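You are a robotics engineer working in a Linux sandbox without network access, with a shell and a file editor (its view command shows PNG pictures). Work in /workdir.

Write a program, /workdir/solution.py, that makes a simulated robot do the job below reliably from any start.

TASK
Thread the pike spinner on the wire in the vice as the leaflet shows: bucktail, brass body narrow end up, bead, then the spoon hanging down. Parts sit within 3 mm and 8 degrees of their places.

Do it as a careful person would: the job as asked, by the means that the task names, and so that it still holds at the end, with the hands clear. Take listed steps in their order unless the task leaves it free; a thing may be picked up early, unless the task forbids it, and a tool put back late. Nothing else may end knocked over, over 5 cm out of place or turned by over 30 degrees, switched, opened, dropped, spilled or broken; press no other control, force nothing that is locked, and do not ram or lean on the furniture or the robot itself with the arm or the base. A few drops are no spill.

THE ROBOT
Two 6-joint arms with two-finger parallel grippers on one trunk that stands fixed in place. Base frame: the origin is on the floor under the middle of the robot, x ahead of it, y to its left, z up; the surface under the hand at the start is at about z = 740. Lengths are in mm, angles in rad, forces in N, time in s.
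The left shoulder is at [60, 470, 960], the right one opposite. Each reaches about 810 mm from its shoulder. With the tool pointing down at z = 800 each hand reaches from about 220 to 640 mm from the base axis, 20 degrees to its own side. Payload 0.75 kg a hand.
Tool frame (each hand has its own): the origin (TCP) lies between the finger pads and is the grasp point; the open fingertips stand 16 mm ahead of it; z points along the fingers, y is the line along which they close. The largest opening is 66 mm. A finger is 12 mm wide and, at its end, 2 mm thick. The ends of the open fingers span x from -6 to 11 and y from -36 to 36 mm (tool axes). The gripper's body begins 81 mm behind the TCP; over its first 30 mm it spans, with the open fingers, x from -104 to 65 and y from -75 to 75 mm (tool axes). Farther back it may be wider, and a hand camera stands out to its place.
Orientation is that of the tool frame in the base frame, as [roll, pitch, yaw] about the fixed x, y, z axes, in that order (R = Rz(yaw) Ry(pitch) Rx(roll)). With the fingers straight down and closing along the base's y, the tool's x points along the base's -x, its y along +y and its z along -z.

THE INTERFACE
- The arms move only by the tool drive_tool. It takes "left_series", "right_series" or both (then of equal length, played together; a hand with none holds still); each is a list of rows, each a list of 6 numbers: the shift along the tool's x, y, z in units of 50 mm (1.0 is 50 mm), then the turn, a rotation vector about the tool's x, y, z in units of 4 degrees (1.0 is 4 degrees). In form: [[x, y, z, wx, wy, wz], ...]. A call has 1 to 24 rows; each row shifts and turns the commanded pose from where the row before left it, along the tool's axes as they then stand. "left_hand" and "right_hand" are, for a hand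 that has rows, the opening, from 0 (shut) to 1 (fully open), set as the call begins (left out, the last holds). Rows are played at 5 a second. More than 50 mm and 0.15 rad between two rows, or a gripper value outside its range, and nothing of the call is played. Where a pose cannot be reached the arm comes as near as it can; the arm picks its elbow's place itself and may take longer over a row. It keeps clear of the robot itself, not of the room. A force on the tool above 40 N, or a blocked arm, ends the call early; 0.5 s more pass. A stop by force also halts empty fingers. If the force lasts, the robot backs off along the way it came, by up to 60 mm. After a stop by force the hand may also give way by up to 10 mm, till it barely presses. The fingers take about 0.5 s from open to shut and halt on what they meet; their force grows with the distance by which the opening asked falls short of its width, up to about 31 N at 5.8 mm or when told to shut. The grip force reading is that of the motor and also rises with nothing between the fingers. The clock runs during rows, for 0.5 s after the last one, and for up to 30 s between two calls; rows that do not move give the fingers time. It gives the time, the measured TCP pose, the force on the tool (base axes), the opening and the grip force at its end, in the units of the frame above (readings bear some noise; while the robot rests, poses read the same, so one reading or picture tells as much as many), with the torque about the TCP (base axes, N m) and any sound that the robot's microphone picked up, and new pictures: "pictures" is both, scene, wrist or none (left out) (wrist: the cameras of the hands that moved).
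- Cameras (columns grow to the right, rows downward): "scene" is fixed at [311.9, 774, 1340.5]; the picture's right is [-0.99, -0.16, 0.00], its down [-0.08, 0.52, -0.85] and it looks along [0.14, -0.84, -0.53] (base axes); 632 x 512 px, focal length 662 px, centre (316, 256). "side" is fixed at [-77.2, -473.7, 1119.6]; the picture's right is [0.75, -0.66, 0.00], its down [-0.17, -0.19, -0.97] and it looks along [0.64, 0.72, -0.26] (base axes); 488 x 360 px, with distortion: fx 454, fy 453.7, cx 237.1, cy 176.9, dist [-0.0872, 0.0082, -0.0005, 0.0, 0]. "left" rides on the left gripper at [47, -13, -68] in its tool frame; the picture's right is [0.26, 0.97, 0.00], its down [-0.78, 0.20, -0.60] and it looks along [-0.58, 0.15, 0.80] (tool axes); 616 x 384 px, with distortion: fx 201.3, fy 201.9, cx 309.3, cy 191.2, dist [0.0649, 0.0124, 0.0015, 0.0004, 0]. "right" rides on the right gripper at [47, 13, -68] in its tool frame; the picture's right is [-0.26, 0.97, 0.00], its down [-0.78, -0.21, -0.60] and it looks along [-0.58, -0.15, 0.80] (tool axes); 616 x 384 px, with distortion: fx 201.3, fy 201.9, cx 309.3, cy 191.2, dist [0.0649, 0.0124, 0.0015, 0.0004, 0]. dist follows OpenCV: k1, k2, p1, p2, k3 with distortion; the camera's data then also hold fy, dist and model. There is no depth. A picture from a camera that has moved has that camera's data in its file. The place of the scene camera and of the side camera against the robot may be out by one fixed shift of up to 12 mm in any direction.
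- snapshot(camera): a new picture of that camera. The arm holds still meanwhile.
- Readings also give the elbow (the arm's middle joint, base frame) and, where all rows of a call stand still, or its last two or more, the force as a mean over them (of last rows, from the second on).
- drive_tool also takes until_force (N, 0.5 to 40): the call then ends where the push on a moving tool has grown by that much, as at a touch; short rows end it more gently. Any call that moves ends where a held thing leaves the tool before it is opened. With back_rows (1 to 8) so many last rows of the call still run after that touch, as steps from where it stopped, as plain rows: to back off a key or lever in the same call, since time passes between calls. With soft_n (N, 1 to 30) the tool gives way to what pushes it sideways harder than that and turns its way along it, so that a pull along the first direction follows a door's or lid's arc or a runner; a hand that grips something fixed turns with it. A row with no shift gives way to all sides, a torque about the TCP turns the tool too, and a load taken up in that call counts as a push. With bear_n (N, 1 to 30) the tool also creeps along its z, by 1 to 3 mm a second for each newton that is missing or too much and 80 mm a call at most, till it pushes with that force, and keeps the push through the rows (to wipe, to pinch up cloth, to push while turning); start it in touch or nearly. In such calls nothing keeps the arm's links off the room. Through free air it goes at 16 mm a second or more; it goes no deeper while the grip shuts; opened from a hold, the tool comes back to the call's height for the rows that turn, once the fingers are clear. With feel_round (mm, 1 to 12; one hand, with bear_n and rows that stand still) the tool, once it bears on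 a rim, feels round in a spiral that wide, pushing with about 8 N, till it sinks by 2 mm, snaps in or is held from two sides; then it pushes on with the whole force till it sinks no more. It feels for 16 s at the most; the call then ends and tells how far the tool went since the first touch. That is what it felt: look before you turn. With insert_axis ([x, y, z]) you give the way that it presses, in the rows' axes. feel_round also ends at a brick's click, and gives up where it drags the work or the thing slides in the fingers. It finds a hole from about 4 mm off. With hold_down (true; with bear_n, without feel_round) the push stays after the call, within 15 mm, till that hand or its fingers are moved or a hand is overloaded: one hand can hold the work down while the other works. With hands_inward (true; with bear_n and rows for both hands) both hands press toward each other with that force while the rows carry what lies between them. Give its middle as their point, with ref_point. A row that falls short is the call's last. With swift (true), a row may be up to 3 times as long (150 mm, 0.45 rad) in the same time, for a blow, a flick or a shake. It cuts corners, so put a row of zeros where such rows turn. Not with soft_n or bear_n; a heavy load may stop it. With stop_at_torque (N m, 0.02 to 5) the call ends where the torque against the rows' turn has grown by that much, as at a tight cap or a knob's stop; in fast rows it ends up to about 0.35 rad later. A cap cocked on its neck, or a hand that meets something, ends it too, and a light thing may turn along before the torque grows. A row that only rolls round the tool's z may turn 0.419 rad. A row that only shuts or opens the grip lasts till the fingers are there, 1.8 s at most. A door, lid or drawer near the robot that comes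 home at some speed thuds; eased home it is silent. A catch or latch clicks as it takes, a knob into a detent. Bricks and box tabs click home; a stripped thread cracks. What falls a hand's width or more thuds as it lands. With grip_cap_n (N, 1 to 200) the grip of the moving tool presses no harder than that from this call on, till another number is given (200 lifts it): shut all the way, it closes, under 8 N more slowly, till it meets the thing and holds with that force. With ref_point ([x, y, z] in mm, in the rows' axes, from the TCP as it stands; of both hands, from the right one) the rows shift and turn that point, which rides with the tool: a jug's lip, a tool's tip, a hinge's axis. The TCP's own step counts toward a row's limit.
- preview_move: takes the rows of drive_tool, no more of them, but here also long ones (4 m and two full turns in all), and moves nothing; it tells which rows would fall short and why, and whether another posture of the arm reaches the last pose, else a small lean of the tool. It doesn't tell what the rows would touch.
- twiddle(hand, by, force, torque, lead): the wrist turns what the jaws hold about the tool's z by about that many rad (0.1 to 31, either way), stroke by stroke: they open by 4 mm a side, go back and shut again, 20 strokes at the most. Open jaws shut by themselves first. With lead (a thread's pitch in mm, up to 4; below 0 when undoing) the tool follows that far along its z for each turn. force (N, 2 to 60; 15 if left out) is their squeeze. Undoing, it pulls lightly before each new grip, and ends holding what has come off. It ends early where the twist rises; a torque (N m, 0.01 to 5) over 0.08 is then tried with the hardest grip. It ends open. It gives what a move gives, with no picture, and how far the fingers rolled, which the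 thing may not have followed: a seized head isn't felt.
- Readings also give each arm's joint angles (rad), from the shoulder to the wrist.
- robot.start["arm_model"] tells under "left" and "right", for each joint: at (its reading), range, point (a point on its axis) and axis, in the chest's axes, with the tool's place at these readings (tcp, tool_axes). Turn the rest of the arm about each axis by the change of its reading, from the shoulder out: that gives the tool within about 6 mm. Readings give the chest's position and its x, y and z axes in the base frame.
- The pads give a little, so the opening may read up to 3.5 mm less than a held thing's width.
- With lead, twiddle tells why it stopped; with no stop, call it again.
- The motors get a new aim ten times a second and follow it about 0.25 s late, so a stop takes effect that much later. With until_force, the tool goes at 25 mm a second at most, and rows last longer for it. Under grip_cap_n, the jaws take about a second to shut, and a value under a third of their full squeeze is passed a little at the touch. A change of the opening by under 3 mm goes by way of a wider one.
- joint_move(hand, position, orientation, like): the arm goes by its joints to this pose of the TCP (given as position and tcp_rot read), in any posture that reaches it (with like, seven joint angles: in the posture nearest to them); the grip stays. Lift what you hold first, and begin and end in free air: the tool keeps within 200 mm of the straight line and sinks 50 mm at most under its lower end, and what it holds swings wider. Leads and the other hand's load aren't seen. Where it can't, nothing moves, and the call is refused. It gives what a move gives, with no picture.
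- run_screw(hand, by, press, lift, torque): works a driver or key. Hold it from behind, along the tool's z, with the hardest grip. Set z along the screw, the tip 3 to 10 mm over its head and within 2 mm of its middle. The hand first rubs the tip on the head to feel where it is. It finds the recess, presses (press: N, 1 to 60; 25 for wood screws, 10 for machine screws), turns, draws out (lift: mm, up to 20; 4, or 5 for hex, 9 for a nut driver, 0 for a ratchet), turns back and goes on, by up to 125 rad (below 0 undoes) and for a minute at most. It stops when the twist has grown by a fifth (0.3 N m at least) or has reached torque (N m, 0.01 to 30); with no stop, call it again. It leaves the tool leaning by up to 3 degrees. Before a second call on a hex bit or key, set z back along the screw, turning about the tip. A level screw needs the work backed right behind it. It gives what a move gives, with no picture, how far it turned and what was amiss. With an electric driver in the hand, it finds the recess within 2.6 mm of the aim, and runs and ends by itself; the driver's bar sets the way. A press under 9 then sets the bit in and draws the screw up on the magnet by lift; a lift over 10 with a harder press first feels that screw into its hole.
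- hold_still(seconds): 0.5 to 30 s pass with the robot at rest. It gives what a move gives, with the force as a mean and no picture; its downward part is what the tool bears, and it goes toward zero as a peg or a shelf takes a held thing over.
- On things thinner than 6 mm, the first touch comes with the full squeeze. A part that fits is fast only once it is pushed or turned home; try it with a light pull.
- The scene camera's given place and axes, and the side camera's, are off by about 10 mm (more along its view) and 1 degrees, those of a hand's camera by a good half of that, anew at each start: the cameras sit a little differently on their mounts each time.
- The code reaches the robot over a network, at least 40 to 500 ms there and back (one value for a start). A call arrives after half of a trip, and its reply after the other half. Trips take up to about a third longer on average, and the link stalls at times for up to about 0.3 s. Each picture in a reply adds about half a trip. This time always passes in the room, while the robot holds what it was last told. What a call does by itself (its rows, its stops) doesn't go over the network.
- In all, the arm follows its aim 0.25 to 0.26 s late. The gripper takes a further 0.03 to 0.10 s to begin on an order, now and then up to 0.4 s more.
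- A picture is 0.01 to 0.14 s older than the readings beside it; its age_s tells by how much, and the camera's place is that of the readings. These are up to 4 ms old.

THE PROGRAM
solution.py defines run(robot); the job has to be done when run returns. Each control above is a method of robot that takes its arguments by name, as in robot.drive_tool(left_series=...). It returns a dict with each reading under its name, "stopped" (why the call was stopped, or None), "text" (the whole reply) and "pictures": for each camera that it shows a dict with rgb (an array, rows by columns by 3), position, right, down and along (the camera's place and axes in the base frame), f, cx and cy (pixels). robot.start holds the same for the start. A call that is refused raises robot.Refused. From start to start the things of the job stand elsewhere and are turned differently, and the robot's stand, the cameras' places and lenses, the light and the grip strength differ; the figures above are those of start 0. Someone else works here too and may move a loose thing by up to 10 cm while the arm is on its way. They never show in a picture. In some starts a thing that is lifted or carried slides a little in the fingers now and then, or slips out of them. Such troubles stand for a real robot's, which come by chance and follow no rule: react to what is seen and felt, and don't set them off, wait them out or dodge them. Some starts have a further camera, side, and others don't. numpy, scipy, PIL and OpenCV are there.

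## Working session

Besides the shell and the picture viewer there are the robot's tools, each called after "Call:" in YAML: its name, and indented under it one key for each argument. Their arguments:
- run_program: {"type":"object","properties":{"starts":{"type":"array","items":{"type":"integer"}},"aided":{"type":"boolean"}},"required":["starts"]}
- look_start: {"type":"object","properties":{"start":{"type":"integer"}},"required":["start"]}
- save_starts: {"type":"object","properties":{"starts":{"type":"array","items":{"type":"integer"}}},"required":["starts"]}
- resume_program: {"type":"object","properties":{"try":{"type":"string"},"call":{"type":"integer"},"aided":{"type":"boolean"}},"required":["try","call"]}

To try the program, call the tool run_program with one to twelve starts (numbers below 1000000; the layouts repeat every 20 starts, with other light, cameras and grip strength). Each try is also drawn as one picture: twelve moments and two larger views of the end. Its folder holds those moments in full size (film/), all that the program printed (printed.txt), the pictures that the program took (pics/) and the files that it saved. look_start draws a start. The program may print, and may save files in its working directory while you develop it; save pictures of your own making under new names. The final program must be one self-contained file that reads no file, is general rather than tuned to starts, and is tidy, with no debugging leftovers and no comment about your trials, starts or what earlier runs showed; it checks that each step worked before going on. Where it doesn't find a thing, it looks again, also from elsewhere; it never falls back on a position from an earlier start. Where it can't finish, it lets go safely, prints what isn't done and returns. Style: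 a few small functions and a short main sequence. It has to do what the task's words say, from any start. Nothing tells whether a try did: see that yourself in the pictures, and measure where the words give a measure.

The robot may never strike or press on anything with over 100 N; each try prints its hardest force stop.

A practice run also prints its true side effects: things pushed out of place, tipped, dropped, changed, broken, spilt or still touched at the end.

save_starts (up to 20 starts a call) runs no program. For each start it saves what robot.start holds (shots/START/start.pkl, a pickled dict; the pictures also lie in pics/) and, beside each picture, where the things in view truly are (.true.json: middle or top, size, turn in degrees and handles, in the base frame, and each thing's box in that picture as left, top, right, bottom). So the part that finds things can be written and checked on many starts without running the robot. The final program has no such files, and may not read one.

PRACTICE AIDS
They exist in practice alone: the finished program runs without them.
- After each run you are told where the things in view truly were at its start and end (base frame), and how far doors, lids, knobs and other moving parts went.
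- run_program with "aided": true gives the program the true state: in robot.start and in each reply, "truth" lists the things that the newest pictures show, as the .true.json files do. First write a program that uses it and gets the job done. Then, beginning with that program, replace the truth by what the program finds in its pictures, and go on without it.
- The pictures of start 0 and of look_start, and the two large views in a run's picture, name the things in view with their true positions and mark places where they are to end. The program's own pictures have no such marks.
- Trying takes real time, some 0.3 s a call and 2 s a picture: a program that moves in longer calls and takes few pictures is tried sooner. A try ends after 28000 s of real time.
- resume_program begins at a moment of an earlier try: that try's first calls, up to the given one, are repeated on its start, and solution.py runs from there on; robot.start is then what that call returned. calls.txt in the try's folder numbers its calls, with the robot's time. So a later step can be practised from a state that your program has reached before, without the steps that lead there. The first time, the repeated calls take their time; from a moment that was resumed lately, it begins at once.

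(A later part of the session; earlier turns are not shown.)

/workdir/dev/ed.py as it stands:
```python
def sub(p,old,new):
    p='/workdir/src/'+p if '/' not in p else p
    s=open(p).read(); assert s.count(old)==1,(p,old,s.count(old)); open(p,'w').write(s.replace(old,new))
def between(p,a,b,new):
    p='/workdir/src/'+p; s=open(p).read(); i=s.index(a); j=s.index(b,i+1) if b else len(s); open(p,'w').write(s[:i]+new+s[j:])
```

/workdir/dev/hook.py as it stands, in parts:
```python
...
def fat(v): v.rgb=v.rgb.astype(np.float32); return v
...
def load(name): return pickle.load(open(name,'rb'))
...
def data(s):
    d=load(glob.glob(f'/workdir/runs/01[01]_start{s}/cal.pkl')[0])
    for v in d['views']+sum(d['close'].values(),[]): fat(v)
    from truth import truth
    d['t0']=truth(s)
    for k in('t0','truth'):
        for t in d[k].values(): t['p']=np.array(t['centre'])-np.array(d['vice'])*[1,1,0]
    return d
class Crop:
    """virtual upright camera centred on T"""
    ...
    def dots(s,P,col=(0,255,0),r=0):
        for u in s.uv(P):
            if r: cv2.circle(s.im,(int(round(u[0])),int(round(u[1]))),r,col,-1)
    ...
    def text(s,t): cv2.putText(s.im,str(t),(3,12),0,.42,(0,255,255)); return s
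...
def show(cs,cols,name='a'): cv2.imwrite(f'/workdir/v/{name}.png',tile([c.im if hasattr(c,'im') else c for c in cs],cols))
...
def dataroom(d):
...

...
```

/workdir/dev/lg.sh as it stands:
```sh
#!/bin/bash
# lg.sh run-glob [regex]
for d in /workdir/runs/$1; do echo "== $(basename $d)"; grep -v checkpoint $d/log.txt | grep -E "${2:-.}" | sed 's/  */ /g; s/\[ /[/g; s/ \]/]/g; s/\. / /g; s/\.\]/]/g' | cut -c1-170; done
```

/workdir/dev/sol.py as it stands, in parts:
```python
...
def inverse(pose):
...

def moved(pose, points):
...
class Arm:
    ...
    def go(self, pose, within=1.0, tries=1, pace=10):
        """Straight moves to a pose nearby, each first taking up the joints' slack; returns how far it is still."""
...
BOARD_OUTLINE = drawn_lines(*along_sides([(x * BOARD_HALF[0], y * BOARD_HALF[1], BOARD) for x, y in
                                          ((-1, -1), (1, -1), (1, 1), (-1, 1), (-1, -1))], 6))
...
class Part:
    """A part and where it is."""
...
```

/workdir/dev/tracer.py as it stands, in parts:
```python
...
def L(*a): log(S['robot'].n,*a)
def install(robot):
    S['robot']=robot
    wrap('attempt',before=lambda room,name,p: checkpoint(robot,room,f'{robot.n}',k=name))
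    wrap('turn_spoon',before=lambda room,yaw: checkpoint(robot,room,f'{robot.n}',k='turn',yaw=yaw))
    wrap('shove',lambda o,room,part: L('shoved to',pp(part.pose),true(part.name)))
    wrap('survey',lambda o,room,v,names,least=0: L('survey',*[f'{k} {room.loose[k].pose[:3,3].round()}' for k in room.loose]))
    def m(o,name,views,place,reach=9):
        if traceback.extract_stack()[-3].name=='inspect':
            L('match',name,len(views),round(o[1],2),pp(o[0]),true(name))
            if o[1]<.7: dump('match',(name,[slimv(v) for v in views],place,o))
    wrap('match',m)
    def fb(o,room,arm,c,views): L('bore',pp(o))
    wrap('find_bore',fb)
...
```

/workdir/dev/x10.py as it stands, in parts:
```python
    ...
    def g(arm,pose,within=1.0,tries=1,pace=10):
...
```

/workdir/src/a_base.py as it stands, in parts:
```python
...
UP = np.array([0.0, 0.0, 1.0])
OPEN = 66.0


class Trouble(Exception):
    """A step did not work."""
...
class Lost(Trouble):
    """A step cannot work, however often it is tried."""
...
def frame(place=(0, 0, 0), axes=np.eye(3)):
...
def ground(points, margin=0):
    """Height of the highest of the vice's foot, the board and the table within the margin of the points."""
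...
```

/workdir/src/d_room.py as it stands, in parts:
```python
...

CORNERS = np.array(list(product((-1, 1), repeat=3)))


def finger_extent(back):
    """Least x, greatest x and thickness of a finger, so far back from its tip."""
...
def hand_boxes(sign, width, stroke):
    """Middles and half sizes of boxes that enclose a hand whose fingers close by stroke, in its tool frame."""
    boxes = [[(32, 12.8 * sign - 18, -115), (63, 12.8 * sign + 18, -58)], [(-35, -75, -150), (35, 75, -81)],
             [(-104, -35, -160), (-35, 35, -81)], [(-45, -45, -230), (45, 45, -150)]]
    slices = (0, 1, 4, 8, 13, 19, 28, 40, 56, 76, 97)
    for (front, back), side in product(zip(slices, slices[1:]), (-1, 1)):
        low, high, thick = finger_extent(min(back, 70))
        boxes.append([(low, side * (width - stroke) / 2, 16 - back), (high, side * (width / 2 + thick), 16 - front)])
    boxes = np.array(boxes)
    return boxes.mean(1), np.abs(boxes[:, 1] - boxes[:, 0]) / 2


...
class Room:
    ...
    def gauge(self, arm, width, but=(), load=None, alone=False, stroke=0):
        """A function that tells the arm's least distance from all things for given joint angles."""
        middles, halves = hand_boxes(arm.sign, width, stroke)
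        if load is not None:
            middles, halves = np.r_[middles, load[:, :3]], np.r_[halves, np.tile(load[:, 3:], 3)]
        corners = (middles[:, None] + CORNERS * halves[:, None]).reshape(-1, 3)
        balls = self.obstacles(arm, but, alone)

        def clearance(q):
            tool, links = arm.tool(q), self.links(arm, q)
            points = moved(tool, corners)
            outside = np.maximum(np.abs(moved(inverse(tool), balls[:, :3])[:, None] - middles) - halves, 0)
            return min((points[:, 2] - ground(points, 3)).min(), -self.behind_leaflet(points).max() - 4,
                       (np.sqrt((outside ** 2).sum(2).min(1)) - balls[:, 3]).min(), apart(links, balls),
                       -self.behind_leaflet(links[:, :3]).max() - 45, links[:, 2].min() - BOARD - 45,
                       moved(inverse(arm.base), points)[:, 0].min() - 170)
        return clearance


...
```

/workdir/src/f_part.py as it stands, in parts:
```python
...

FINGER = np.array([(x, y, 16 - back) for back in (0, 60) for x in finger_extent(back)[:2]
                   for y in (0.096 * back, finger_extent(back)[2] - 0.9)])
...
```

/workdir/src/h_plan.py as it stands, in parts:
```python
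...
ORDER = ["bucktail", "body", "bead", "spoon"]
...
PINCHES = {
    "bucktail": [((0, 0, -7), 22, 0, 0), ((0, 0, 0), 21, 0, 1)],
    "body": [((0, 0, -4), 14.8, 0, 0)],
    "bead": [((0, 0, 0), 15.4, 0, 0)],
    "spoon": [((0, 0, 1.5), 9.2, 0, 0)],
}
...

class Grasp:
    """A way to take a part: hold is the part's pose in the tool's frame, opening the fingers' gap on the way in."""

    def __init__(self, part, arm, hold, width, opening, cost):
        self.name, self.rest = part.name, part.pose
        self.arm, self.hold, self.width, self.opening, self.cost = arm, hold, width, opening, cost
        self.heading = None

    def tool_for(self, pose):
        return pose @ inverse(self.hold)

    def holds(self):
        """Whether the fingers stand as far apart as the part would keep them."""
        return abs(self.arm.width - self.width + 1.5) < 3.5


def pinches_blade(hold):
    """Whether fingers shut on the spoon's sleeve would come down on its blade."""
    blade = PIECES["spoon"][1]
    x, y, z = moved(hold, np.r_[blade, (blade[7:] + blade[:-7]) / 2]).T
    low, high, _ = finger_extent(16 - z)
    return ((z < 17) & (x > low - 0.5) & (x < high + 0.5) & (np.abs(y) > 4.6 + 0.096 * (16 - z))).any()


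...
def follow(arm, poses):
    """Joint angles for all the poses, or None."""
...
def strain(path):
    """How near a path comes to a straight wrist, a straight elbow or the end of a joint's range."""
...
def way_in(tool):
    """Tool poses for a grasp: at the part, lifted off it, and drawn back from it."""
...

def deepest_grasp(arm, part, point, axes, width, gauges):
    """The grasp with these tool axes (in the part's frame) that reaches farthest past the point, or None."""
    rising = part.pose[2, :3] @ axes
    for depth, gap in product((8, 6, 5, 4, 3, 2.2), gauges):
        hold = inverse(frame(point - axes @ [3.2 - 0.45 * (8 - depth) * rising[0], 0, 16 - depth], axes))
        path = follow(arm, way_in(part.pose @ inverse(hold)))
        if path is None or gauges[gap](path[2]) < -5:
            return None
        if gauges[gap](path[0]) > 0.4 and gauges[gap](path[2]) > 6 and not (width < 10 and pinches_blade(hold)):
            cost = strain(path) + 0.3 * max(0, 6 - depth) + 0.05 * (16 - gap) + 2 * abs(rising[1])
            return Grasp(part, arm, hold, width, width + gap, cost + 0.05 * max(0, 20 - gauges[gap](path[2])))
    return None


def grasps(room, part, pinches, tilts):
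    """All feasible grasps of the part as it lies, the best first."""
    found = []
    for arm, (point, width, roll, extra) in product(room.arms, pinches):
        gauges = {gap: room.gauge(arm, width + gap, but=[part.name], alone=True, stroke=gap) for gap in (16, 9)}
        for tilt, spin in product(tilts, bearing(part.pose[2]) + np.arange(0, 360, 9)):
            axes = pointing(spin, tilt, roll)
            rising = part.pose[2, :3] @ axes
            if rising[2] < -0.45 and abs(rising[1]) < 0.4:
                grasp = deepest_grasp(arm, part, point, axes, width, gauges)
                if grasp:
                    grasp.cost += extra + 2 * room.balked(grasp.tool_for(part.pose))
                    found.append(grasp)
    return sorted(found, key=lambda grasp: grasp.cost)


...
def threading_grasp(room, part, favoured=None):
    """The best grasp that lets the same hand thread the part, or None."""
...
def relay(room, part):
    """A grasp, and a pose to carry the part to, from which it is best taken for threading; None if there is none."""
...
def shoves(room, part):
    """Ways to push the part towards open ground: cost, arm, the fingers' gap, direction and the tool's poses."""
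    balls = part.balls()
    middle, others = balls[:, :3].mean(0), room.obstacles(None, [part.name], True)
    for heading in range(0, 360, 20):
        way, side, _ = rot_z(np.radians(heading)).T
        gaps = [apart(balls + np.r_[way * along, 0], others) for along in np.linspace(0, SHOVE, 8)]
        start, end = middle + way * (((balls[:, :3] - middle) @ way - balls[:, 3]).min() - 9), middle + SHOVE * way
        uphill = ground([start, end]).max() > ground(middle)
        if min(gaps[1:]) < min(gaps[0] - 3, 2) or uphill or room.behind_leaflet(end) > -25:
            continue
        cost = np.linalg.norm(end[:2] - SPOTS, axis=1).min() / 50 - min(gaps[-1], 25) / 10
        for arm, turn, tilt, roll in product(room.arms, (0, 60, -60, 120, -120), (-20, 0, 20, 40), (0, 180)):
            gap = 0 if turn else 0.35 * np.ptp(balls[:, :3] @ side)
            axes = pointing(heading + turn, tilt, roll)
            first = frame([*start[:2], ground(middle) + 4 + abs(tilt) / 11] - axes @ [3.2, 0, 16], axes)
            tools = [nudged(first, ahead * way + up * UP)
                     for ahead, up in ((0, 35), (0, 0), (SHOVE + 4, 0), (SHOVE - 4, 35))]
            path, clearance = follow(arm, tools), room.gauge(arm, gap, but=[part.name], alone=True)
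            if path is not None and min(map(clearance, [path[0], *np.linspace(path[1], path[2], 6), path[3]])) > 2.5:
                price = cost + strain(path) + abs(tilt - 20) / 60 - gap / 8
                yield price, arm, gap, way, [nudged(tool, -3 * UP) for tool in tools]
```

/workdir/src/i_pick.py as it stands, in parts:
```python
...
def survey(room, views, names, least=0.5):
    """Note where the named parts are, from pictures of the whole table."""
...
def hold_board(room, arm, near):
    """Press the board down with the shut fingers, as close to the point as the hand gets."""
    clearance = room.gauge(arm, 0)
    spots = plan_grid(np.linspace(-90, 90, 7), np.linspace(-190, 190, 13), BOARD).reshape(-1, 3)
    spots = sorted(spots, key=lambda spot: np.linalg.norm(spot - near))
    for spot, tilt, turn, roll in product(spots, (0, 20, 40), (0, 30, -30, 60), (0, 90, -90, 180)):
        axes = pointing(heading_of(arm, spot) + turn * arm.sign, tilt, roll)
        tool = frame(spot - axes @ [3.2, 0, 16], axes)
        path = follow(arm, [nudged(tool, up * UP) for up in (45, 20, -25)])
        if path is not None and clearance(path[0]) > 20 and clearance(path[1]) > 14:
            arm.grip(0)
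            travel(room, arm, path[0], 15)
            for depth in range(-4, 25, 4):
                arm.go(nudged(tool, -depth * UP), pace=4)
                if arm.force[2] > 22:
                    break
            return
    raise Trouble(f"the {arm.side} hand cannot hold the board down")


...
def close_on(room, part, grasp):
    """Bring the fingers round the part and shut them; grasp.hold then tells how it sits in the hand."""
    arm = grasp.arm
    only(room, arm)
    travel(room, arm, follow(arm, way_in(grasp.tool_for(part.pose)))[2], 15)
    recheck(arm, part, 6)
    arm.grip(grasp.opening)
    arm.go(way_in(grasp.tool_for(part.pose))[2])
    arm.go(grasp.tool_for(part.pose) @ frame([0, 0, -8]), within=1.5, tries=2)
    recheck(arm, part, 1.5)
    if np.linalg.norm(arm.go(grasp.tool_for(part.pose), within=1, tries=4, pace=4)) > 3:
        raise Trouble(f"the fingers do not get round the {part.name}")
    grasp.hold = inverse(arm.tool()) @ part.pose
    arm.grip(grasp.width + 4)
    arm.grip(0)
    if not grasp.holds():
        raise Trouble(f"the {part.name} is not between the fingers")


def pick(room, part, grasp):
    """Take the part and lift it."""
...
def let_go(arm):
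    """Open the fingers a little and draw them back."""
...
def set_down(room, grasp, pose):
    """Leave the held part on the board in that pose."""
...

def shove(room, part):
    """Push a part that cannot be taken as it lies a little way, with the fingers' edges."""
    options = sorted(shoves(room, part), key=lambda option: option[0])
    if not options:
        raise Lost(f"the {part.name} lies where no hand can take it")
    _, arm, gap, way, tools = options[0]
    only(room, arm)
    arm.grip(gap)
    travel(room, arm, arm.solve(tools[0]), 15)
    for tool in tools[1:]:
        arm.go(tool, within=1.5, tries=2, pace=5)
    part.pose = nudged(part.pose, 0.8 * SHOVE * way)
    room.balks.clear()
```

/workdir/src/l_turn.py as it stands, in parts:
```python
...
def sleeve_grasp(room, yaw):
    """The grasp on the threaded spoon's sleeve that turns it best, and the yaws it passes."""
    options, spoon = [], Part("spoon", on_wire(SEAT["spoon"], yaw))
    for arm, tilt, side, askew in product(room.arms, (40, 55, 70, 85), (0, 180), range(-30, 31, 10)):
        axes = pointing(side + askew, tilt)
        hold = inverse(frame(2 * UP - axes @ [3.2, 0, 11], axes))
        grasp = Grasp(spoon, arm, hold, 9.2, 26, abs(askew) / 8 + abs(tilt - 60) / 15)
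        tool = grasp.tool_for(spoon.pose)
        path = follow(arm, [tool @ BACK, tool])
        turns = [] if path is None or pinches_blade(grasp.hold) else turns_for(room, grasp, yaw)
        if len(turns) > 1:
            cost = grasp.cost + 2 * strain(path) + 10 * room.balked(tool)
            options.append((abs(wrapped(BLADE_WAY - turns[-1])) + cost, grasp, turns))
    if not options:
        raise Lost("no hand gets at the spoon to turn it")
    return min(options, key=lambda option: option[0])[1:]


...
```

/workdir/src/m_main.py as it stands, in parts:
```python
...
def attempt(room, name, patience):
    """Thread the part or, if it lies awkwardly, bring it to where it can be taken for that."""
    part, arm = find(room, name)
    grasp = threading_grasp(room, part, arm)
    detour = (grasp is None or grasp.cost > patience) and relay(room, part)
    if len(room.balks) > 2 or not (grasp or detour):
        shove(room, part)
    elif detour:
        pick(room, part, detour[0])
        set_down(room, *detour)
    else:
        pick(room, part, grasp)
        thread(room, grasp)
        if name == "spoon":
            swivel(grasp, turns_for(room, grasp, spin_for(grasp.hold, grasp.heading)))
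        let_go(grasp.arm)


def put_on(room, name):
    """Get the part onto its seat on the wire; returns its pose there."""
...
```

Call:
run_program:
  starts: [116,113,122,120]
  aided: true

```text
start 116: the program ran to its end; ended at 820 s after 423 calls; force stops 0; side effects: none; picture: runs/047_start116/film.png
truly, at the start (base frame, mm): yellow bucktail middle [505.0, 261.0, 750.0], turned -174.0 degrees; brass spinner body middle [575.0, 116.0, 764.0], turned -12.0 degrees; red bead middle [589.0, -218.0, 747.0], turned -11.0 degrees; spinner spoon middle [457.0, -145.0, 751.0], turned -172.0 degrees; spinner vice middle [570.0, 0.0, 846.0], turned -90.0 degrees; spinner board middle [570.0, 0.0, 779.0], turned -90.0 degrees
truly, at the end (base frame, mm): yellow bucktail middle [571.0, -1.0, 832.0], turned -13.0 degrees; brass spinner body middle [570.0, 0.0, 866.0], turned -51.0 degrees; red bead middle [570.0, -1.0, 887.0], turned -48.0 degrees; spinner spoon middle [570.0, -4.0, 880.0], turned -91.0 degrees
200 Trying again: the fingers do not get round the bead.
227 Trying again: the fingers do not get round the bead.
421 The spinner is threaded.

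start 113: the program ran to its end; ended at 648 s after 329 calls; force stops 0; side effects: none; picture: runs/047_start113/film.png
truly, at the start (base frame, mm): yellow bucktail middle [514.0, -72.0, 770.0], turned 14.0 degrees; brass spinner body middle [541.0, 218.0, 754.0], turned -138.0 degrees; red bead middle [452.0, 23.0, 747.0], turned -11.0 degrees; spinner spoon middle [488.0, -251.0, 744.0], turned 59.0 degrees; spinner vice middle [570.0, 0.0, 846.0], turned -90.0 degrees; spinner board middle [570.0, 0.0, 779.0], turned -90.0 degrees
truly, at the end (base frame, mm): yellow bucktail middle [569.0, 0.0, 832.0], turned 55.0 degrees; brass spinner body middle [569.0, 0.0, 866.0], turned -123.0 degrees; red bead middle [569.0, 0.0, 887.0], turned 11.0 degrees; spinner spoon middle [570.0, -5.0, 880.0], turned -93.0 degrees
192 Trying again: the fingers do not get round the bead.
327 The spinner is threaded.

start 122: the program ran to its end; ended at 613 s after 325 calls; force stops 0; side effects: none; picture: runs/047_start122/film.png
truly, at the start (base frame, mm): yellow bucktail middle [564.0, 146.0, 770.0], turned 33.0 degrees; brass spinner body middle [552.0, -152.0, 764.0], turned -128.0 degrees; red bead middle [461.0, 198.0, 757.0], turned -77.0 degrees; spinner spoon middle [438.0, -109.0, 758.0], turned 32.0 degrees; spinner vice middle [520.0, 50.0, 846.0], turned -90.0 degrees; spinner board middle [520.0, 50.0, 779.0], turned -90.0 degrees
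truly, at the end (base frame, mm): yellow bucktail middle [519.0, 50.0, 832.0], turned -3.0 degrees; brass spinner body middle [519.0, 50.0, 866.0], turned -165.0 degrees; red bead middle [519.0, 50.0, 887.0], turned -140.0 degrees; spinner spoon middle [519.0, 46.0, 880.0], turned -92.0 degrees
323 The spinner is threaded.

start 120: the program ran to its end; ended at 796 s after 407 calls; force stops 0; side effects: none; picture: runs/047_start120/film.png
truly, at the start (base frame, mm): yellow bucktail middle [379.0, 71.0, 760.0], turned -82.0 degrees; brass spinner body middle [423.0, -58.0, 764.0], turned 108.0 degrees; red bead middle [569.0, 209.0, 757.0], turned 145.0 degrees; spinner spoon middle [436.0, -15.0, 758.0], turned 155.0 degrees; spinner vice middle [520.0, 50.0, 846.0], turned -90.0 degrees; spinner board middle [520.0, 50.0, 779.0], turned -90.0 degrees
truly, at the end (base frame, mm): yellow bucktail middle [521.0, 49.0, 832.0], turned 53.0 degrees; brass spinner body middle [520.0, 49.0, 866.0], turned 155.0 degrees; red bead middle [521.0, 49.0, 887.0], turned 92.0 degrees; spinner spoon middle [521.0, 45.0, 880.0], turned -92.0 degrees
405 The spinner is threaded.
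```

```bash
cd /workdir && dev/lg.sh '047_*' 'match|pick|PRINT|relay|shove| go ' | sed 's/true.*y-\?[0-9]* t[0-9]*$/&/' | cut -c1-150; cd dev; cat > t59.py <<'E'
from hook import *
import sys
cs=[]
for f in sorted(glob.glob('/workdir/runs/'+sys.argv[1]+'/d_short_*')):
    v,tool,pose,w=load(f); fat(v)
    cs.append(Crop(v,moved(tool,[3.2,0,10]),.2,(400,330),.6).text(f[14:]).dots(BOARD_OUTLINE(v,inverse(v.pose))[0],(0,255,0),1))
show(cs,3)
E
rm -f ../v/a.png; python3 t59.py '047_*'
```

```text
== 047_start113
49 match bucktail 3 0.92 [-55.9 -71.7 770.5] [144 0 -144] true [-56 -72 770] y14 t0
49 pick bucktail right -0.2 hold [-1.3 -0 2.64] [-0.64 0 -0.77] heading 43
57 go 0 short [-0.5 -0.9 -0.8] tool [0.9 -0.9 0.3] F [-3 -4 2] tip [-50.1 -70.3 759.1] z [0.64 0.01 -0.76] y [-0 1 0.01] w 37.9
58 go 1 short [0.6 0.6 2] tool [-1.8 0.6 -1.2] F [1 1 1] tip [-51.2 -71.9 756.2] z [0.64 0 -0.77] y [-0 1 0] w 37.9
59 go 2 short [0.4 0.8 -0.6] tool [0.1 0.8 0.7] F [2 2 -3] tip [-51 -72.1 758.9] z [0.64 0 -0.77] y [-0 1 -0] w 37.9
60 go 3 short [0.9 1 0.5] tool [-1 1 0.2] F [-2 -3 2] tip [-51.5 -72.3 757.8] z [0.64 0 -0.77] y [-0 1 -0] w 37.9
64 picked w 20.4 hold [-2.29 1.01 2.85]
114 match body 3 0.83 [-28.5 217 754] [156 0 -156] true [-29 218 754] y-138 t0
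114 pick body left -0.2 hold [0.76 -0 7.54] [-0.79 0 -0.62] heading -72
123 go 0 short [-0.5 -1.4 0.3] tool [-1.1 -0.6 0.9] F [-5 2 4] tip [-29.1 213.2 746.1] z [0.05 -0.78 -0.62] y [1 0.05 0.01] w 31.1
124 go 1 short [-1.9 -1.3 0.1] tool [-0.8 -2 0.9] F [-5 3 4] tip [-27.7 213.1 746.3] z [0.05 -0.78 -0.62] y [1 0.06 0.01] w 31.2
125 go 2 short [-0.9 -1.6 0.6] tool [-1.4 -1 0.8] F [6 -0 -3] tip [-28.7 213.4 745.7] z [0.05 -0.78 -0.62] y [1 0.06 0] w 31.0
126 go 3 short [-1 -1.4 0.6] tool [-1.3 -1.1 0.6] F [2 1 1] tip [-28.5 213.2 745.8] z [0.05 -0.78 -0.62] y [1 0.06 0] w 31.0
130 picked w 13.2 hold [-0.56 -1.15 8.18]
179 match bead 3 0.78 [-117.8 21.2 748.2] [-66 0 66] true [-118 23 747] y-11 t0
179 pick bead left 0.4 hold [4.62 0 12] [-0.79 0 -0.62] heading -72
188 go 0 short [2.3 1.7 0.3] tool [-1.5 2 1.4] F [-8 7 6] tip [-115.9 17.9 747.7] z [0.78 -0.13 -0.62] y [0.16 0.99 -0] w 31.2
189 go 1 short [2.8 2.3 0.6] tool [-1.9 2.8 1.5] F [-3 1 2] tip [-116.4 17.2 747.4] z [0.78 -0.13 -0.62] y [0.16 0.99 -0] w 31.0
190 go 2 short [2.8 2.5 0.5] tool [-1.8 2.9 1.5] F [-0 -1 0] tip [-116.4 17 747.5] z [0.77 -0.13 -0.62] y [0.16 0.99 -0] w 30.9
191 go 3 short [2.8 2.5 0.5] tool [-1.8 2.9 1.5] F [-1 -1 0] tip [-116.4 17 747.5] z [0.77 -0.13 -0.62] y [0.16 0.99 -0.01] w 30.9
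192 PRINT Trying again: the fingers do not get round the bead.
206 match bead 3 0.87 [-118.4 23.1 749] [41 0 -41] true [-118 23 747] y-11 t0
206 pick bead right 0.5 hold [4.65 -0 13] [-0.64 0 -0.77] heading 43
214 go 0 short [1.4 -0.2 -1.1] tool [-0.2 -0.6 1.7] F [-5 -5 4] tip [-117.3 25.2 749] z [0.61 0.2 -0.77] y [-0.31 0.95 0.01] w 31.5
215 go 1 short [1.3 -0.4 -1.3] tool [-0 -0.8 1.7] F [-4 -4 4] tip [-117.2 25.4 749.1] z [0.61 0.2 -0.77] y [-0.31 0.95 0.01] w 31.5
216 go 2 short [1.2 -0.7 -1.2] tool [0.1 -1 1.5] F [-6 -6 4] tip [-117 25.7 749.1] z [0.61 0.2 -0.76] y [-0.31 0.95 0] w 31.5
217 go 3 short [1.2 -1 -1.5] tool [0.4 -1.3 1.7] F [-4 -4 4] tip [-117 26 749.4] z [0.61 0.2 -0.76] y [-0.31 0.95 0.01] w 31.5
221 picked w 13.9 hold [5.04 -1.36 14.68]
268 match spoon 3 0.88 [-99.5 -263.1 747.9] [-149 62 -166] true [-82 -251 744] y59 t62
268 pick spoon right 0.7 hold [3.92 0 12.04] [-0.72 0 -0.69] heading 43
277 go 0 short [-1.6 0.1 -0.1] tool [-1.4 -0.8 -0.2] F [-3 -3 2] tip [-98.1 -262.7 743.7] z [0.18 0.23 -0.96] y [0.44 -0.89 -0.13] w 25.6
278 go 1 short [-0.7 0.1 -0.9] tool [-0.8 -0.3 0.8] F [4 1 -3] tip [-98.9 -262.7 744.6] z [0.18 0.23 -0.95] y [0.44 -0.89 -0.13] w 25.6
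279 go 2 short [0.7 0.8 0.1] tool [0.9 -0.4 0.2] F [0 0 3] tip [-100.3 -263.4 743.5] z [0.18 0.23 -0.95] y [0.44 -0.89 -0.13] w 25.6
280 go 3 short [-0.6 -0.4 -0.3] tool [-0.8 0.1 0.1] F [-1 -0 1] tip [-99 -262.2 744] z [0.19 0.24 -0.95] y [0.44 -0.89 -0.14] w 25.6
284 picked w 8.3 hold [3.08 0.09 12.14]
327 PRINT The spinner is threaded.
== 047_start116
49 match bucktail 3 0.82 [-63.1 261.5 750.6] [87 94 3] true [-65 261 750] y-174 t93
49 pick bucktail left -0.5 hold [-3.8 0 7.76] [-1 0 -0.03] heading -43
62 picked w 19.9 hold [-4.37 -0.5 8.25]
121 match body 3 0.82 [7.6 116.2 764] [126 0 -126] true [5 116 764] y-12 t0
121 pick body left -0.5 hold [0.63 -0 4.94] [-0.64 0 -0.77] heading -43
130 go 0 short [-1.4 -0.7 -0.8] tool [1.6 -0.7 -0.3] F [-5 4 3] tip [14.4 117.6 755.6] z [0.64 -0.01 -0.77] y [0.01 1 -0.01] w 30.4
131 go 1 short [-0.9 -1.2 -0.3] tool [0.8 -1.2 -0.3] F [-3 4 2] tip [13.8 118.2 755.1] z [0.64 -0 -0.77] y [-0 1 -0] w 30.4
132 go 2 short [-0.8 -1 -0.2] tool [0.7 -1 -0.3] F [4 -4 1] tip [13.8 118 755] z [0.64 -0 -0.77] y [0.01 1 0] w 30.5
133 go 3 short [-0.7 -1 -0.2] tool [0.6 -1 -0.3] F [2 -1 0] tip [13.7 118 755] z [0.64 -0 -0.77] y [0.01 1 0] w 30.4
137 picked w 13.5 hold [1.25 -0.99 4.65]
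187 match bead 3 0.72 [20.3 -218.1 748.2] [166 0 -166] true [19 -218 747] y-11 t0
187 pick bead right 0.5 hold [4.62 0 12] [-0.79 0 -0.62] heading 72
196 go 0 short [-1.6 2.1 -0.4] tool [-0.9 2 1.7] F [-7 -4 5] tip [22.8 -216.5 747.4] z [0.13 0.78 -0.62] y [-0.99 0.16 -0.01] w 31.1
197 go 1 short [-1.7 2.6 0] tool [-1.5 2.1 1.8] F [-2 -2 2] tip [22.9 -217 747] z [0.13 0.78 -0.62] y [-0.99 0.16 -0.01] w 30.8
198 go 2 short [-1.4 2.7 0.2] tool [-1.7 1.8 1.7] F [2 -2 3] tip [22.6 -217 746.8] z [0.13 0.78 -0.62] y [-0.99 0.16 -0] w 30.8
199 go 3 short [-1.4 2.8 0.3] tool [-1.8 1.9 1.8] F [-4 -2 3] tip [22.6 -217.1 746.7] z [0.13 0.78 -0.62] y [-0.99 0.16 -0] w 31.1
200 PRINT Trying again: the fingers do not get round the bead.
215 match bead 3 0.52 [22.5 -216.4 746.9] [-53 0 53] true [19 -218 747] y-11 t0
215 pick bead right 2.5 hold [4.62 0 12] [-0.79 0 -0.62] heading 72
223 go 0 short [0.1 1.7 -0.8] tool [-0.4 0.2 1.8] F [-6 -3 3] tip [21.3 -215.9 748] z [0.13 0.78 -0.62] y [-0.99 0.16 -0] w 31.3
224 go 1 short [-1.6 1.5 -1.1] tool [0.1 1.8 1.7] F [-7 -2 4] tip [23 -215.7 748.4] z [0.13 0.78 -0.62] y [-0.99 0.16 -0.01] w 31.3
225 go 2 short [-1.2 2.8 0.4] tool [-1.9 1.6 1.7] F [2 -1 4] tip [22.6 -216.9 746.9] z [0.13 0.78 -0.61] y [-0.99 0.17 -0] w 30.7
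226 go 3 short [-1.3 3 1.2] tool [-2.7 1.7 1.5] F [-6 -2 2] tip [22.7 -217.2 746] z [0.13 0.77 -0.62] y [-0.99 0.16 -0.01] w 30.9
227 PRINT Trying again: the fingers do not get round the bead.
242 match bead 3 0.76 [20.4 -218 748.1] [-152 0 152] true [19 -218 747] y-11 t0
242 relay ('right', 15.4, '[-72 -75 756.9] [0 0 180]')
242 pick bead right 4.7 hold [4.54 -0 12] [-0.74 0 -0.67] heading None
250 go 0 short [-0.7 2.3 -0.8] tool [-0.9 1.1 2.1] F [-6 -3 4] tip [21.9 -216.8 747.7] z [0.12 0.73 -0.67] y [-0.99 0.16 -0] w 31.1
251 go 1 short [-1.5 2.3 -0.7] tool [-0.9 1.9 2] F [-5 -2 4] tip [22.7 -216.8 747.6] z [0.12 0.73 -0.67] y [-0.99 0.16 -0.01] w 31.1
252 go 2 short [-1.3 2.3 -0.7] tool [-0.9 1.7 2] F [-2 -2 4] tip [22.5 -216.8 747.6] z [0.12 0.73 -0.67] y [-0.99 0.16 -0.01] w 30.7
253 go 3 short [-1.2 2.5 -0.5] tool [-1.2 1.6 2] F [-4 -2 3] tip [22.4 -216.9 747.4] z [0.12 0.73 -0.67] y [-0.99 0.15 -0.01] w 31.0
257 picked w 14.3 hold [3.32 1.63 14.03]
275 match bead 3 1.0 [-74.8 -75.1 758] [-77 0 77] true [-75 -74 757] y-91 t0
275 pick bead right -0.5 hold [3.78 0 10] [-0.64 0 -0.77] heading 42
283 go 0 short [1.4 -2.2 -0.3] tool [-0.8 -2.2 1.1] F [-4 -4 2] tip [-72 -72.8 753.8] z [0.64 0 -0.77] y [0 1 0] w 31.2
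284 go 1 short [1.3 -1.7 -0.2] tool [-0.8 -1.7 1] F [3 6 -3] tip [-71.9 -73.2 753.7] z [0.64 0.01 -0.77] y [-0 1 0.01] w 31.2
285 go 2 short [0.3 -1.1 -0.5] tool [0.1 -1.1 0.6] F [-2 -4 2] tip [-70.9 -73.8 754] z [0.64 0 -0.76] y [0 1 0] w 31.2
286 go 3 short [0.2 -1 -0.4] tool [0.2 -1 0.4] F [2 3 -1] tip [-70.8 -73.9 753.9] z [0.64 0 -0.76] y [0 1 0] w 30.9
290 picked w 14.2 hold [3.95 -1.08 10.41]
336 match spoon 3 0.86 [-100 -128.7 757.9] [69 56 136] true [-113 -145 751] y-172 t57
336 pick spoon right 0.8 hold [4.01 0 13.04] [-0.72 0 -0.69] heading 42
348 picked w 8.4 hold [4.41 0.36 13.53]
421 PRINT The spinner is threaded.
== 047_start120
49 match bucktail 3 0.25 [-129.3 16.1 750.5] [-26 100 8] true [-185 64 760] y-83 t0
92 match bucktail 3 0.88 [-183.5 65.5 759.9] [-178 0 178] true [-185 64 760] y-83 t0
92 pick bucktail left -0.1 hold [-0.71 0 2.2] [-0.56 0 -0.83] heading -42
100 go 0 short [-0.8 -0.6 0.9] tool [-1.2 0.6 -0.3] F [0 -1 1] tip [-187.6 65.6 747.1] z [-0.56 -0.02 -0.83] y [0.04 -1 -0] w 37.9
101 go 1 short [0.2 -1 0.9] tool [-0.4 1 -0.8] F [4 -2 -3] tip [-188.6 66 747.1] z [-0.56 -0.02 -0.83] y [0.04 -1 -0.01] w 37.9
102 go 2 short [-0.3 -0.5 0.7] tool [-0.7 0.5 -0.4] F [-1 1 -2] tip [-188 65.5 747.3] z [-0.55 -0.02 -0.83] y [0.04 -1 -0] w 37.9
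106 picked w 20.5 hold [-1.41 0.49 1.81]
156 match body 3 0.88 [-96.5 -107.9 763.7] [-180 0 180] true [-97 -108 764] y108 t0
156 pick body right -0.4 hold [0.97 -0 7.22] [-0.72 0 -0.69] heading 48
165 go 0 short [0.8 -0.6 -0] tool [-0.6 -0.6 0.6] F [-2 -5 2] tip [-92.9 -107.9 756] z [0.72 0.01 -0.7] y [-0.01 1 0] w 30.9
166 go 1 short [0.3 -0.7 0.6] tool [-0.7 -0.7 -0.2] F [0 -2 2] tip [-92.4 -107.8 755.4] z [0.72 0.01 -0.7] y [-0.01 1 0] w 30.9
170 picked w 13.5 hold [0.27 -0.69 7]
220 match bead 3 0.95 [49.6 158.1 758.2] [-98 0 98] true [49 159 757] y145 t0
220 pick bead left -0.3 hold [3.7 0 10] [-0.56 0 -0.83] heading -42
228 go 0 short [0.7 1.1 -0.9] tool [-0.2 1 1.2] F [-6 2 2] tip [52.5 158.4 754.9] z [0.55 0.08 -0.83] y [-0.16 0.99 -0.01] w 31.7
229 go 1 short [-0 1.1 -1.1] tool [0.5 1.1 1] F [-6 2 2] tip [53.2 158.3 755.1] z [0.55 0.08 -0.83] y [-0.16 0.99 -0.01] w 31.7
230 go 2 short [-0.2 0.8 -1] tool [0.6 0.8 0.8] F [-5 3 2] tip [53.3 158.7 755.1] z [0.55 0.08 -0.83] y [-0.16 0.99 -0.01] w 31.7
231 go 3 short [-0.4 0.8 -1] tool [0.8 0.8 0.7] F [-2 0 2] tip [53.5 158.7 755.1] z [0.55 0.08 -0.83] y [-0.16 0.99 -0.01] w 31.3
235 picked w 14.5 hold [4.44 0.9 10.71]
280 match spoon 3 0.93 [-61.6 -61.3 758.6] [13 107 13] true [-84 -65 758] y155 t107
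280 pick spoon right 1.8 hold [4.7 0 10.44] [-0.93 0 0.37] heading 38
293 picked w 8.8 hold [4.1 -0.14 10.34]
405 PRINT The spinner is threaded.
== 047_start122
49 match bucktail 3 0.23 [57.2 104.6 761.1] [59 93 6] true [74 143 770] y32 t0
49 pick bucktail left -0.2 hold [-0.71 -0 2.2] [-0.56 0 -0.83] heading -42
57 go 0 short [0.4 1 0.1] tool [-0.6 0.9 0.2] F [-4 3 2] tip [79.6 144.3 758] z [0.54 0.12 -0.83] y [-0.23 0.97 -0.01] w 38.0
58 go 1 short [0.6 0.6 0.3] tool [-0.8 0.4 0.1] F [0 0 -1] tip [79.4 144.8 757.7] z [0.54 0.12 -0.83] y [-0.23 0.97 -0] w 38.0
62 picked w 20.7 hold [-1.53 0.45 2.33]
110 match body 3 0.88 [34.1 -201.2 763.4] [-112 0 112] true [32 -202 764] y-128 t0
110 pick body right -0.4 hold [1.21 -0 6.94] [-0.64 0 -0.77] heading 49
122 picked w 13.3 hold [1.2 0.6 7.61]
168 match bead 3 0.98 [-57.9 148.3 757.9] [-101 0 101] true [-59 148 757] y-77 t0
168 pick bead left -0.1 hold [3.91 0 10] [-0.79 0 -0.62] heading -72
176 go 0 short [0.3 2.1 -0.7] tool [0.3 2.1 0.6] F [-2 2 4] tip [-52.8 147.5 756.5] z [0.79 -0.01 -0.62] y [0.01 1 -0] w 32.1
177 go 1 short [0.2 0.8 -0.7] tool [0.4 0.8 0.6] F [-1 1 6] tip [-52.7 148.9 756.6] z [0.79 -0 -0.61] y [0 1 0] w 32.1
178 go 2 short [-0.1 0.5 -0.7] tool [0.6 0.5 0.3] F [-2 2 4] tip [-52.4 149.2 756.6] z [0.79 -0 -0.61] y [0 1 0] w 32.1
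182 picked w 14.3 hold [4.51 0.44 10.33]
226 match spoon 3 0.91 [-89.8 -178.4 758.4] [-110 107 13] true [-83 -159 758] y32 t107
226 pick spoon right -0.6 hold [4.5 -0 9.9] [-1 0 0.07] heading 49
238 picked w 8.3 hold [4.93 -0.39 9.84]
323 PRINT The spinner is threaded.
```

View /workdir/v/a.png

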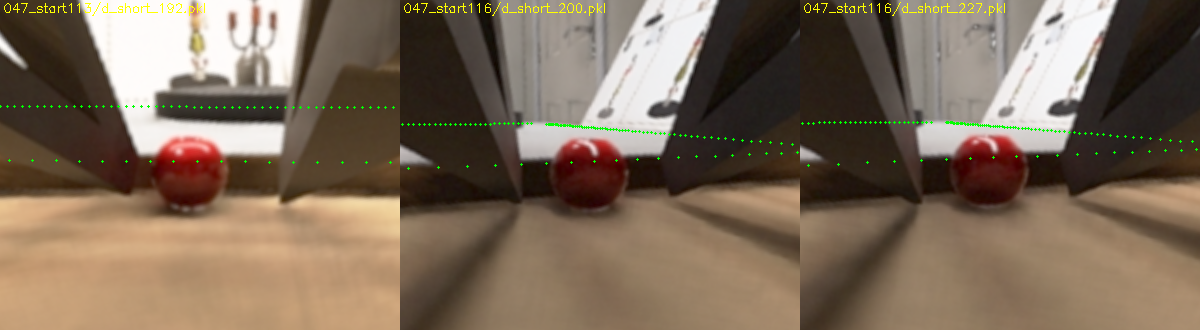

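```bash
cd /workdir/dev && cat > t60.py <<'E'
from hook import *
import sys
for s in map(int,sys.argv[1:]):
    d=data(s); room=dataroom(d); survey(room,d['views'][:-1],ORDER); out=[]; t=time.time()
    for k in ORDER:
        part=room.loose[k]; g=threading_grasp(room,part); r=(g is None or g.cost>2.5) and relay(room,part)
        def D(g): p=moved(g.hold,PINCHES[k][0][0]); return f'{g.arm.side[0]}{g.cost:.1f} x{p[0]-3.2:.0f} d{16-p[2]:.0f}'
        out.append((D(g) if g else '-')+(' R '+D(r[0]) if r else ''))
        del room.loose[k]
    print(s,' | '.join(out),f'{time.time()-t:.0f}s',flush=True)
E
bash par.sh t60.py > /tmp/before.txt; python3 - <<'E'
from ed import *
sub('d_room.py','''CORNERS = np.array(list(product((-1, 1), repeat=3)))
''','''BOX_POINTS = np.array(list(product(np.linspace(-1, 1, 4), (-1, 1), (-1, 1))))
''')
sub('d_room.py','''        corners = (middles[:, None] + CORNERS * halves[:, None]).reshape(-1, 3)
''','''        hull = (middles[:, None] + BOX_POINTS * halves[:, None]).reshape(-1, 3)
''')
sub('d_room.py','points = moved(tool, corners)','points = moved(tool, hull)')
between('h_plan.py','class Grasp:','def pinches_blade','''class Grasp:
    """A way to take a part: hold is the part's pose in the tool's frame, opening the fingers' gap on the way in."""

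    def __init__(self, part, arm, hold, point, width, opening, cost):
        self.name, self.rest, self.arm = part.name, part.pose, arm
        self.hold, self.point, self.width, self.opening, self.cost = hold, point, width, opening, cost
        self.heading = None

    def tool_for(self, pose):
        return pose @ inverse(self.hold)

    def straddles(self):
        """Whether the point to be pinched lies between the pads."""
        x, y, z = moved(self.hold, self.point)
        return abs(x - PAD_MIDDLE) < 4.5 and abs(y) < 4.5 and z < FINGERTIP - 1.2

    def holds(self):
        """Whether the fingers stand as far apart as the part would keep them."""
        return abs(self.arm.width - self.width + 1.5) < 3.5


''')
between('h_plan.py','def deepest_grasp(','def grasps(','''def deepest_grasp(arm, part, point, axes, width, gauges):
    """The grasp with these tool axes (in the part's frame) that reaches farthest past the point, or None.

    Where there is no room otherwise, the pads take the point off their middle.
    """
    rising = part.pose[2, :3] @ axes
    for aside, depth, gap in product((0, 2.5, -2.5), (8, 6, 5, 4, 3, 2.2), gauges):
        off_middle = aside or -0.45 * (8 - depth) * rising[0]
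        hold = inverse(frame(point - axes @ [PAD_MIDDLE + off_middle, 0, FINGERTIP - depth], axes))
        path = follow(arm, way_in(part.pose @ inverse(hold)))
        leeway = -np.inf if path is None else gauges[gap](path[2])
        if leeway < -5:
            return None
        if leeway > 6 and gauges[gap](path[0]) > 0.4 and not (part.name == "spoon" and pinches_blade(hold)):
            cost = 0.3 * max(0, 6 - depth) + 0.3 * abs(aside) + 0.05 * (16 - gap) + 0.05 * max(0, 20 - leeway)
            return Grasp(part, arm, hold, point, width, width + gap, cost + strain(path) + 2 * abs(rising[1]))
    return None


''')
sub('a_base.py','OPEN = 66.0\n','OPEN, FINGERTIP, PAD_MIDDLE = 66.0, 16.0, 3.2\n')
sub('h_plan.py','finger_extent(16 - z)','finger_extent(FINGERTIP - z)')
sub('h_plan.py','''    return ((z < 17) & (x > low - 0.5) & (x < high + 0.5) & (np.abs(y) > 4.6 + 0.096 * (16 - z))).any()
''','''    under_pad = (z < FINGERTIP + 1) & (x > low - 0.5) & (x < high + 0.5)
    return (under_pad & (np.abs(y) > 4.6 + 0.096 * (FINGERTIP - z))).any()
''')
sub('h_plan.py','''ground(middle) + 4 + abs(tilt) / 11] - axes @ [3.2, 0, 16], axes)''','''ground(middle) + 4 + abs(tilt) / 11] - axes @ TIPS, axes)''')
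sub('i_pick.py','spot - axes @ [3.2, 0, 16]','spot - axes @ TIPS')
sub('a_base.py','OPEN, FINGERTIP, PAD_MIDDLE = 66.0, 16.0, 3.2\n','OPEN, FINGERTIP, PAD_MIDDLE = 66.0, 16.0, 3.2\nTIPS = np.array([PAD_MIDDLE, 0, FINGERTIP])\n')
sub('l_turn.py','axes @ [3.2, 0, 11]','axes @ [PAD_MIDDLE, 0, FINGERTIP - 5]')
sub('l_turn.py','Grasp(spoon, arm, hold, 9.2,','Grasp(spoon, arm, hold, 2 * UP, 9.2,')
sub('d_room.py','''(low, side * (width - stroke) / 2, 16 - back), (high, side * (width / 2 + thick), 16 - front)])''','''(low, side * (width - stroke) / 2, FINGERTIP - back),
                      (high, side * (width / 2 + thick), FINGERTIP - front)])''')
sub('f_part.py','(x, y, 16 - back)','(x, y, FINGERTIP - back)')
sub('i_pick.py','''    if np.linalg.norm(arm.go(grasp.tool_for(part.pose), within=1, tries=4, pace=4)) > 3:
        raise Trouble(f"the fingers do not get round the {part.name}")
    grasp.hold = inverse(arm.tool()) @ part.pose
''','''    short = arm.go(grasp.tool_for(part.pose), within=1, tries=4, pace=4)
    grasp.hold = inverse(arm.tool()) @ part.pose
    if np.linalg.norm(short) > 4.5 or not grasp.straddles():
        raise Trouble(f"the fingers do not get round the {part.name}")
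''')
sub('i_pick.py','''def shove(room, part):
    """Push a part that cannot be taken as it lies a little way, with the fingers' edges."""
    options = sorted(shoves(room, part), key=lambda option: option[0])
    if not options:
        raise Lost(f"the {part.name} lies where no hand can take it")
    _, arm, gap, way, tools = options[0]
''','''def shove(room, part, arm, gap, way, tools):
    """Push a part that cannot be taken as it lies a little way, with the fingers' edges."""
''')
sub('m_main.py','''    if len(room.balks) > 2 or not (grasp or detour):
        shove(room, part)
    elif detour:
        pick(room, part, detour[0])
        set_down(room, *detour)
    else:
''','''    awkward = len(room.balks) > 2 or not (grasp or detour)
    push = awkward and min(shoves(room, part), key=lambda option: option[0], default=None)
    if push:
        shove(room, part, *push[1:])
    elif detour:
        pick(room, part, detour[0])
        set_down(room, *detour)
    elif grasp:
''')
sub('m_main.py','''        let_go(grasp.arm)
''','''        let_go(grasp.arm)
    else:
        raise Trouble(f"the {name} lies where no hand can take it")
''')
sub('/workdir/dev/tracer.py',"lambda o,room,part: L('shoved","lambda o,room,part,*a: L('shoved")
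E
cd .. && ./build.sh dev/x10.py && cd dev && bash par.sh t60.py > /tmp/after.txt; paste -d'\n' /tmp/before.txt /tmp/after.txt
```

```text
0 l0.6 x0 d8 | r0.3 x1 d6 | l0.9 x1 d5 | r3.4 x0 d4 R r0.2 x1 d6 9s
0 l0.6 x0 d8 | r0.3 x1 d6 | l0.9 x1 d5 | r3.4 x0 d4 R r0.2 x1 d6 11s
1 l1.7 x-0 d8 | l0.7 x0 d8 | - R r0.0 x-0 d6 | - R r0.1 x-1 d6 13s
1 l1.7 x-0 d8 | l0.7 x0 d8 | - R r0.0 x-0 d6 | - R r0.1 x-1 d6 20s
2 l0.5 x0 d8 | r0.3 x-0 d8 | l0.7 x1 d5 | r0.1 x-0 d6 6s
2 l0.5 x0 d8 | r0.3 x-0 d8 | l0.7 x1 d5 | r0.1 x-0 d6 6s
3 r0.5 x0 d8 | r0.4 x1 d6 | l0.8 x1 d5 | r0.7 x0 d6 8s
3 r0.5 x0 d8 | r0.4 x1 d6 | l0.8 x1 d5 | r0.7 x0 d6 12s
4 l0.6 x-0 d8 | l1.0 x0 d8 | r0.6 x1 d5 | l0.4 x-0 d6 4s
4 l0.6 x-0 d8 | l1.0 x0 d8 | r0.6 x1 d5 | l0.4 x-0 d6 5s
5 l0.6 x-0 d8 | r0.0 x0 d6 | r0.9 x1 d5 | l0.8 x0 d6 5s
5 l0.6 x-0 d8 | r0.0 x0 d6 | r0.9 x1 d5 | l0.8 x0 d6 9s
6 l0.8 x0 d8 | l0.7 x0 d8 | l1.3 x1 d5 | - R l0.5 x0 d6 8s
6 l0.8 x0 d8 | l0.7 x0 d8 | l1.3 x1 d5 | l4.0 x-3 d3 R l0.5 x0 d6 13s
7 l0.7 x-0 d8 | - R r0.1 x-1 d6 | l0.9 x1 d5 | r1.9 x0 d6 9s
7 l0.7 x-0 d8 | - R r0.1 x-1 d6 | l0.9 x1 d5 | r1.9 x0 d6 11s
8 l0.5 x0 d8 | l0.4 x1 d6 | l0.9 x1 d5 | l2.8 x-0 d4 R l0.1 x1 d6 7s
8 l0.5 x0 d8 | l0.4 x1 d6 | l0.9 x1 d5 | l2.8 x-0 d4 R l0.1 x1 d6 6s
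9 r0.6 x-0 d8 | r0.5 x1 d6 | r1.7 x2 d2 | l0.0 x-0 d6 7s
9 r0.6 x-0 d8 | r0.5 x1 d6 | - | l0.0 x-0 d6 36s
10 r0.4 x-0 d8 | - R l0.4 x1 d6 | l0.7 x1 d5 | r3.0 x0 d5 R r0.0 x1 d6 11s
10 r0.4 x-0 d8 | - R l0.4 x1 d6 | l0.7 x1 d5 | r3.0 x0 d5 R r0.0 x1 d6 16s
11 l0.8 x0 d8 | l0.7 x0 d8 | l0.9 x1 d5 | l0.2 x0 d6 9s
11 l0.8 x0 d8 | l0.7 x0 d8 | l0.9 x1 d5 | l0.2 x0 d6 11s
12 l0.6 x-0 d8 | l0.3 x1 d6 | r0.7 x1 d5 | - 8s
12 l0.6 x-0 d8 | l0.3 x1 d6 | r0.7 x1 d5 | - 14s
13 r0.5 x-0 d8 | l0.5 x1 d6 | l1.1 x1 d4 | r1.4 x-0 d5 9s
13 r0.5 x-0 d8 | l1.4 x2 d3 | - | r1.4 x-0 d5 45s
14 l0.7 x0 d8 | r0.4 x0 d8 | l1.6 x1 d4 | l0.5 x1 d5 6s
14 l0.7 x0 d8 | r0.4 x0 d8 | l1.6 x1 d4 | l0.5 x1 d5 10s
15 l0.6 x0 d8 | l0.4 x1 d6 | r0.8 x1 d4 | l0.7 x-0 d6 6s
15 l0.6 x0 d8 | l0.4 x1 d6 | r0.8 x1 d4 | l0.7 x-0 d6 7s
16 l0.2 x0 d8 | l0.2 x1 d6 | r1.2 x1 d4 | r1.6 x-0 d4 6s
16 l0.2 x0 d8 | l0.2 x1 d6 | r2.5 x-2 d2 | r1.6 x-0 d4 7s
17 l0.7 x-0 d8 | l0.5 x0 d8 | l1.3 x1 d4 | r0.9 x-0 d6 5s
17 l0.7 x-0 d8 | l0.5 x0 d8 | l2.1 x2 d2 | r0.9 x-0 d6 8s
18 - R r0.2 x0 d8 | r0.6 x1 d6 | l0.5 x1 d5 | r0.8 x-0 d6 7s
18 - R r0.2 x0 d8 | r0.6 x1 d6 | l0.5 x1 d5 | r0.8 x-0 d6 11s
19 l0.7 x-0 d8 | l0.9 x0 d8 | l0.9 x1 d5 | l0.7 x-0 d6 7s
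19 l0.7 x-0 d8 | l0.9 x0 d8 | l0.9 x1 d5 | l0.7 x-0 d6 6s
```

```bash
cd /workdir/dev && cat > t61.py <<'E'
from hook import *
import sys
g0=sol.ground
room=dataroom(data(13))
def D(g): p=moved(g.hold,g.point); return f'{g.arm.side[0]}{g.cost:.1f} x{p[0]-3.2:.0f} d{16-p[2]:.0f}'
m=float(sys.argv[1]); sol.ground=lambda p,margin=0:g0(p,m if margin==3 else margin)
for p in [(-116,23,748),(-117,23,747),(-118,23,748),(-119,23,747),(-120,-70,749),(20,-216.5,747),(20,-218,748),(-40,218,747),(118,100,747)]:
    part=Part('bead',frame(p)); room.loose={'bead':part}; t=time.time()
    g=threading_grasp(room,part); r=(g is None or g.cost>2.5) and relay(room,part)
    print(m,p,(D(g) if g else '-')+(' R '+D(r[0]) if r else ''),len(list(shoves(room,part))),f'{time.time()-t:.0f}s',flush=True)
E
export OMP_NUM_THREADS=1; python3 t61.py 1.5 > /tmp/a.txt & python3 t61.py 0.5 > /tmp/b.txt; wait; paste /tmp/a.txt /tmp/b.txt
```

```text
1.5 (-116, 23, 748) l1.4 x2 d2 0 9s	0.5 (-116, 23, 748) l1.1 x1 d4 0 10s
1.5 (-117, 23, 747) l1.4 x2 d3 0 9s	0.5 (-117, 23, 747) l1.4 x2 d3 0 9s
1.5 (-118, 23, 748) l1.1 x1 d4 0 9s	0.5 (-118, 23, 748) l1.1 x1 d4 6 8s
1.5 (-119, 23, 747) l1.1 x1 d4 6 10s	0.5 (-119, 23, 747) l0.7 x1 d5 12 5s
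1.5 (-120, -70, 749) r0.5 x1 d5 19 8s	0.5 (-120, -70, 749) r0.2 x1 d6 31 4s
1.5 (20, -216.5, 747) r1.7 x2 d3 0 2s	0.5 (20, -216.5, 747) r1.7 x2 d3 4 2s
1.5 (20, -218, 748) r1.4 x1 d4 4 2s	0.5 (20, -218, 748) r1.3 x1 d3 8 2s
1.5 (-40, 218, 747) l1.4 x2 d3 8 3s	0.5 (-40, 218, 747) l1.1 x1 d4 16 4s
1.5 (118, 100, 747) - 0 0s	0.5 (118, 100, 747) - 0 0s
```

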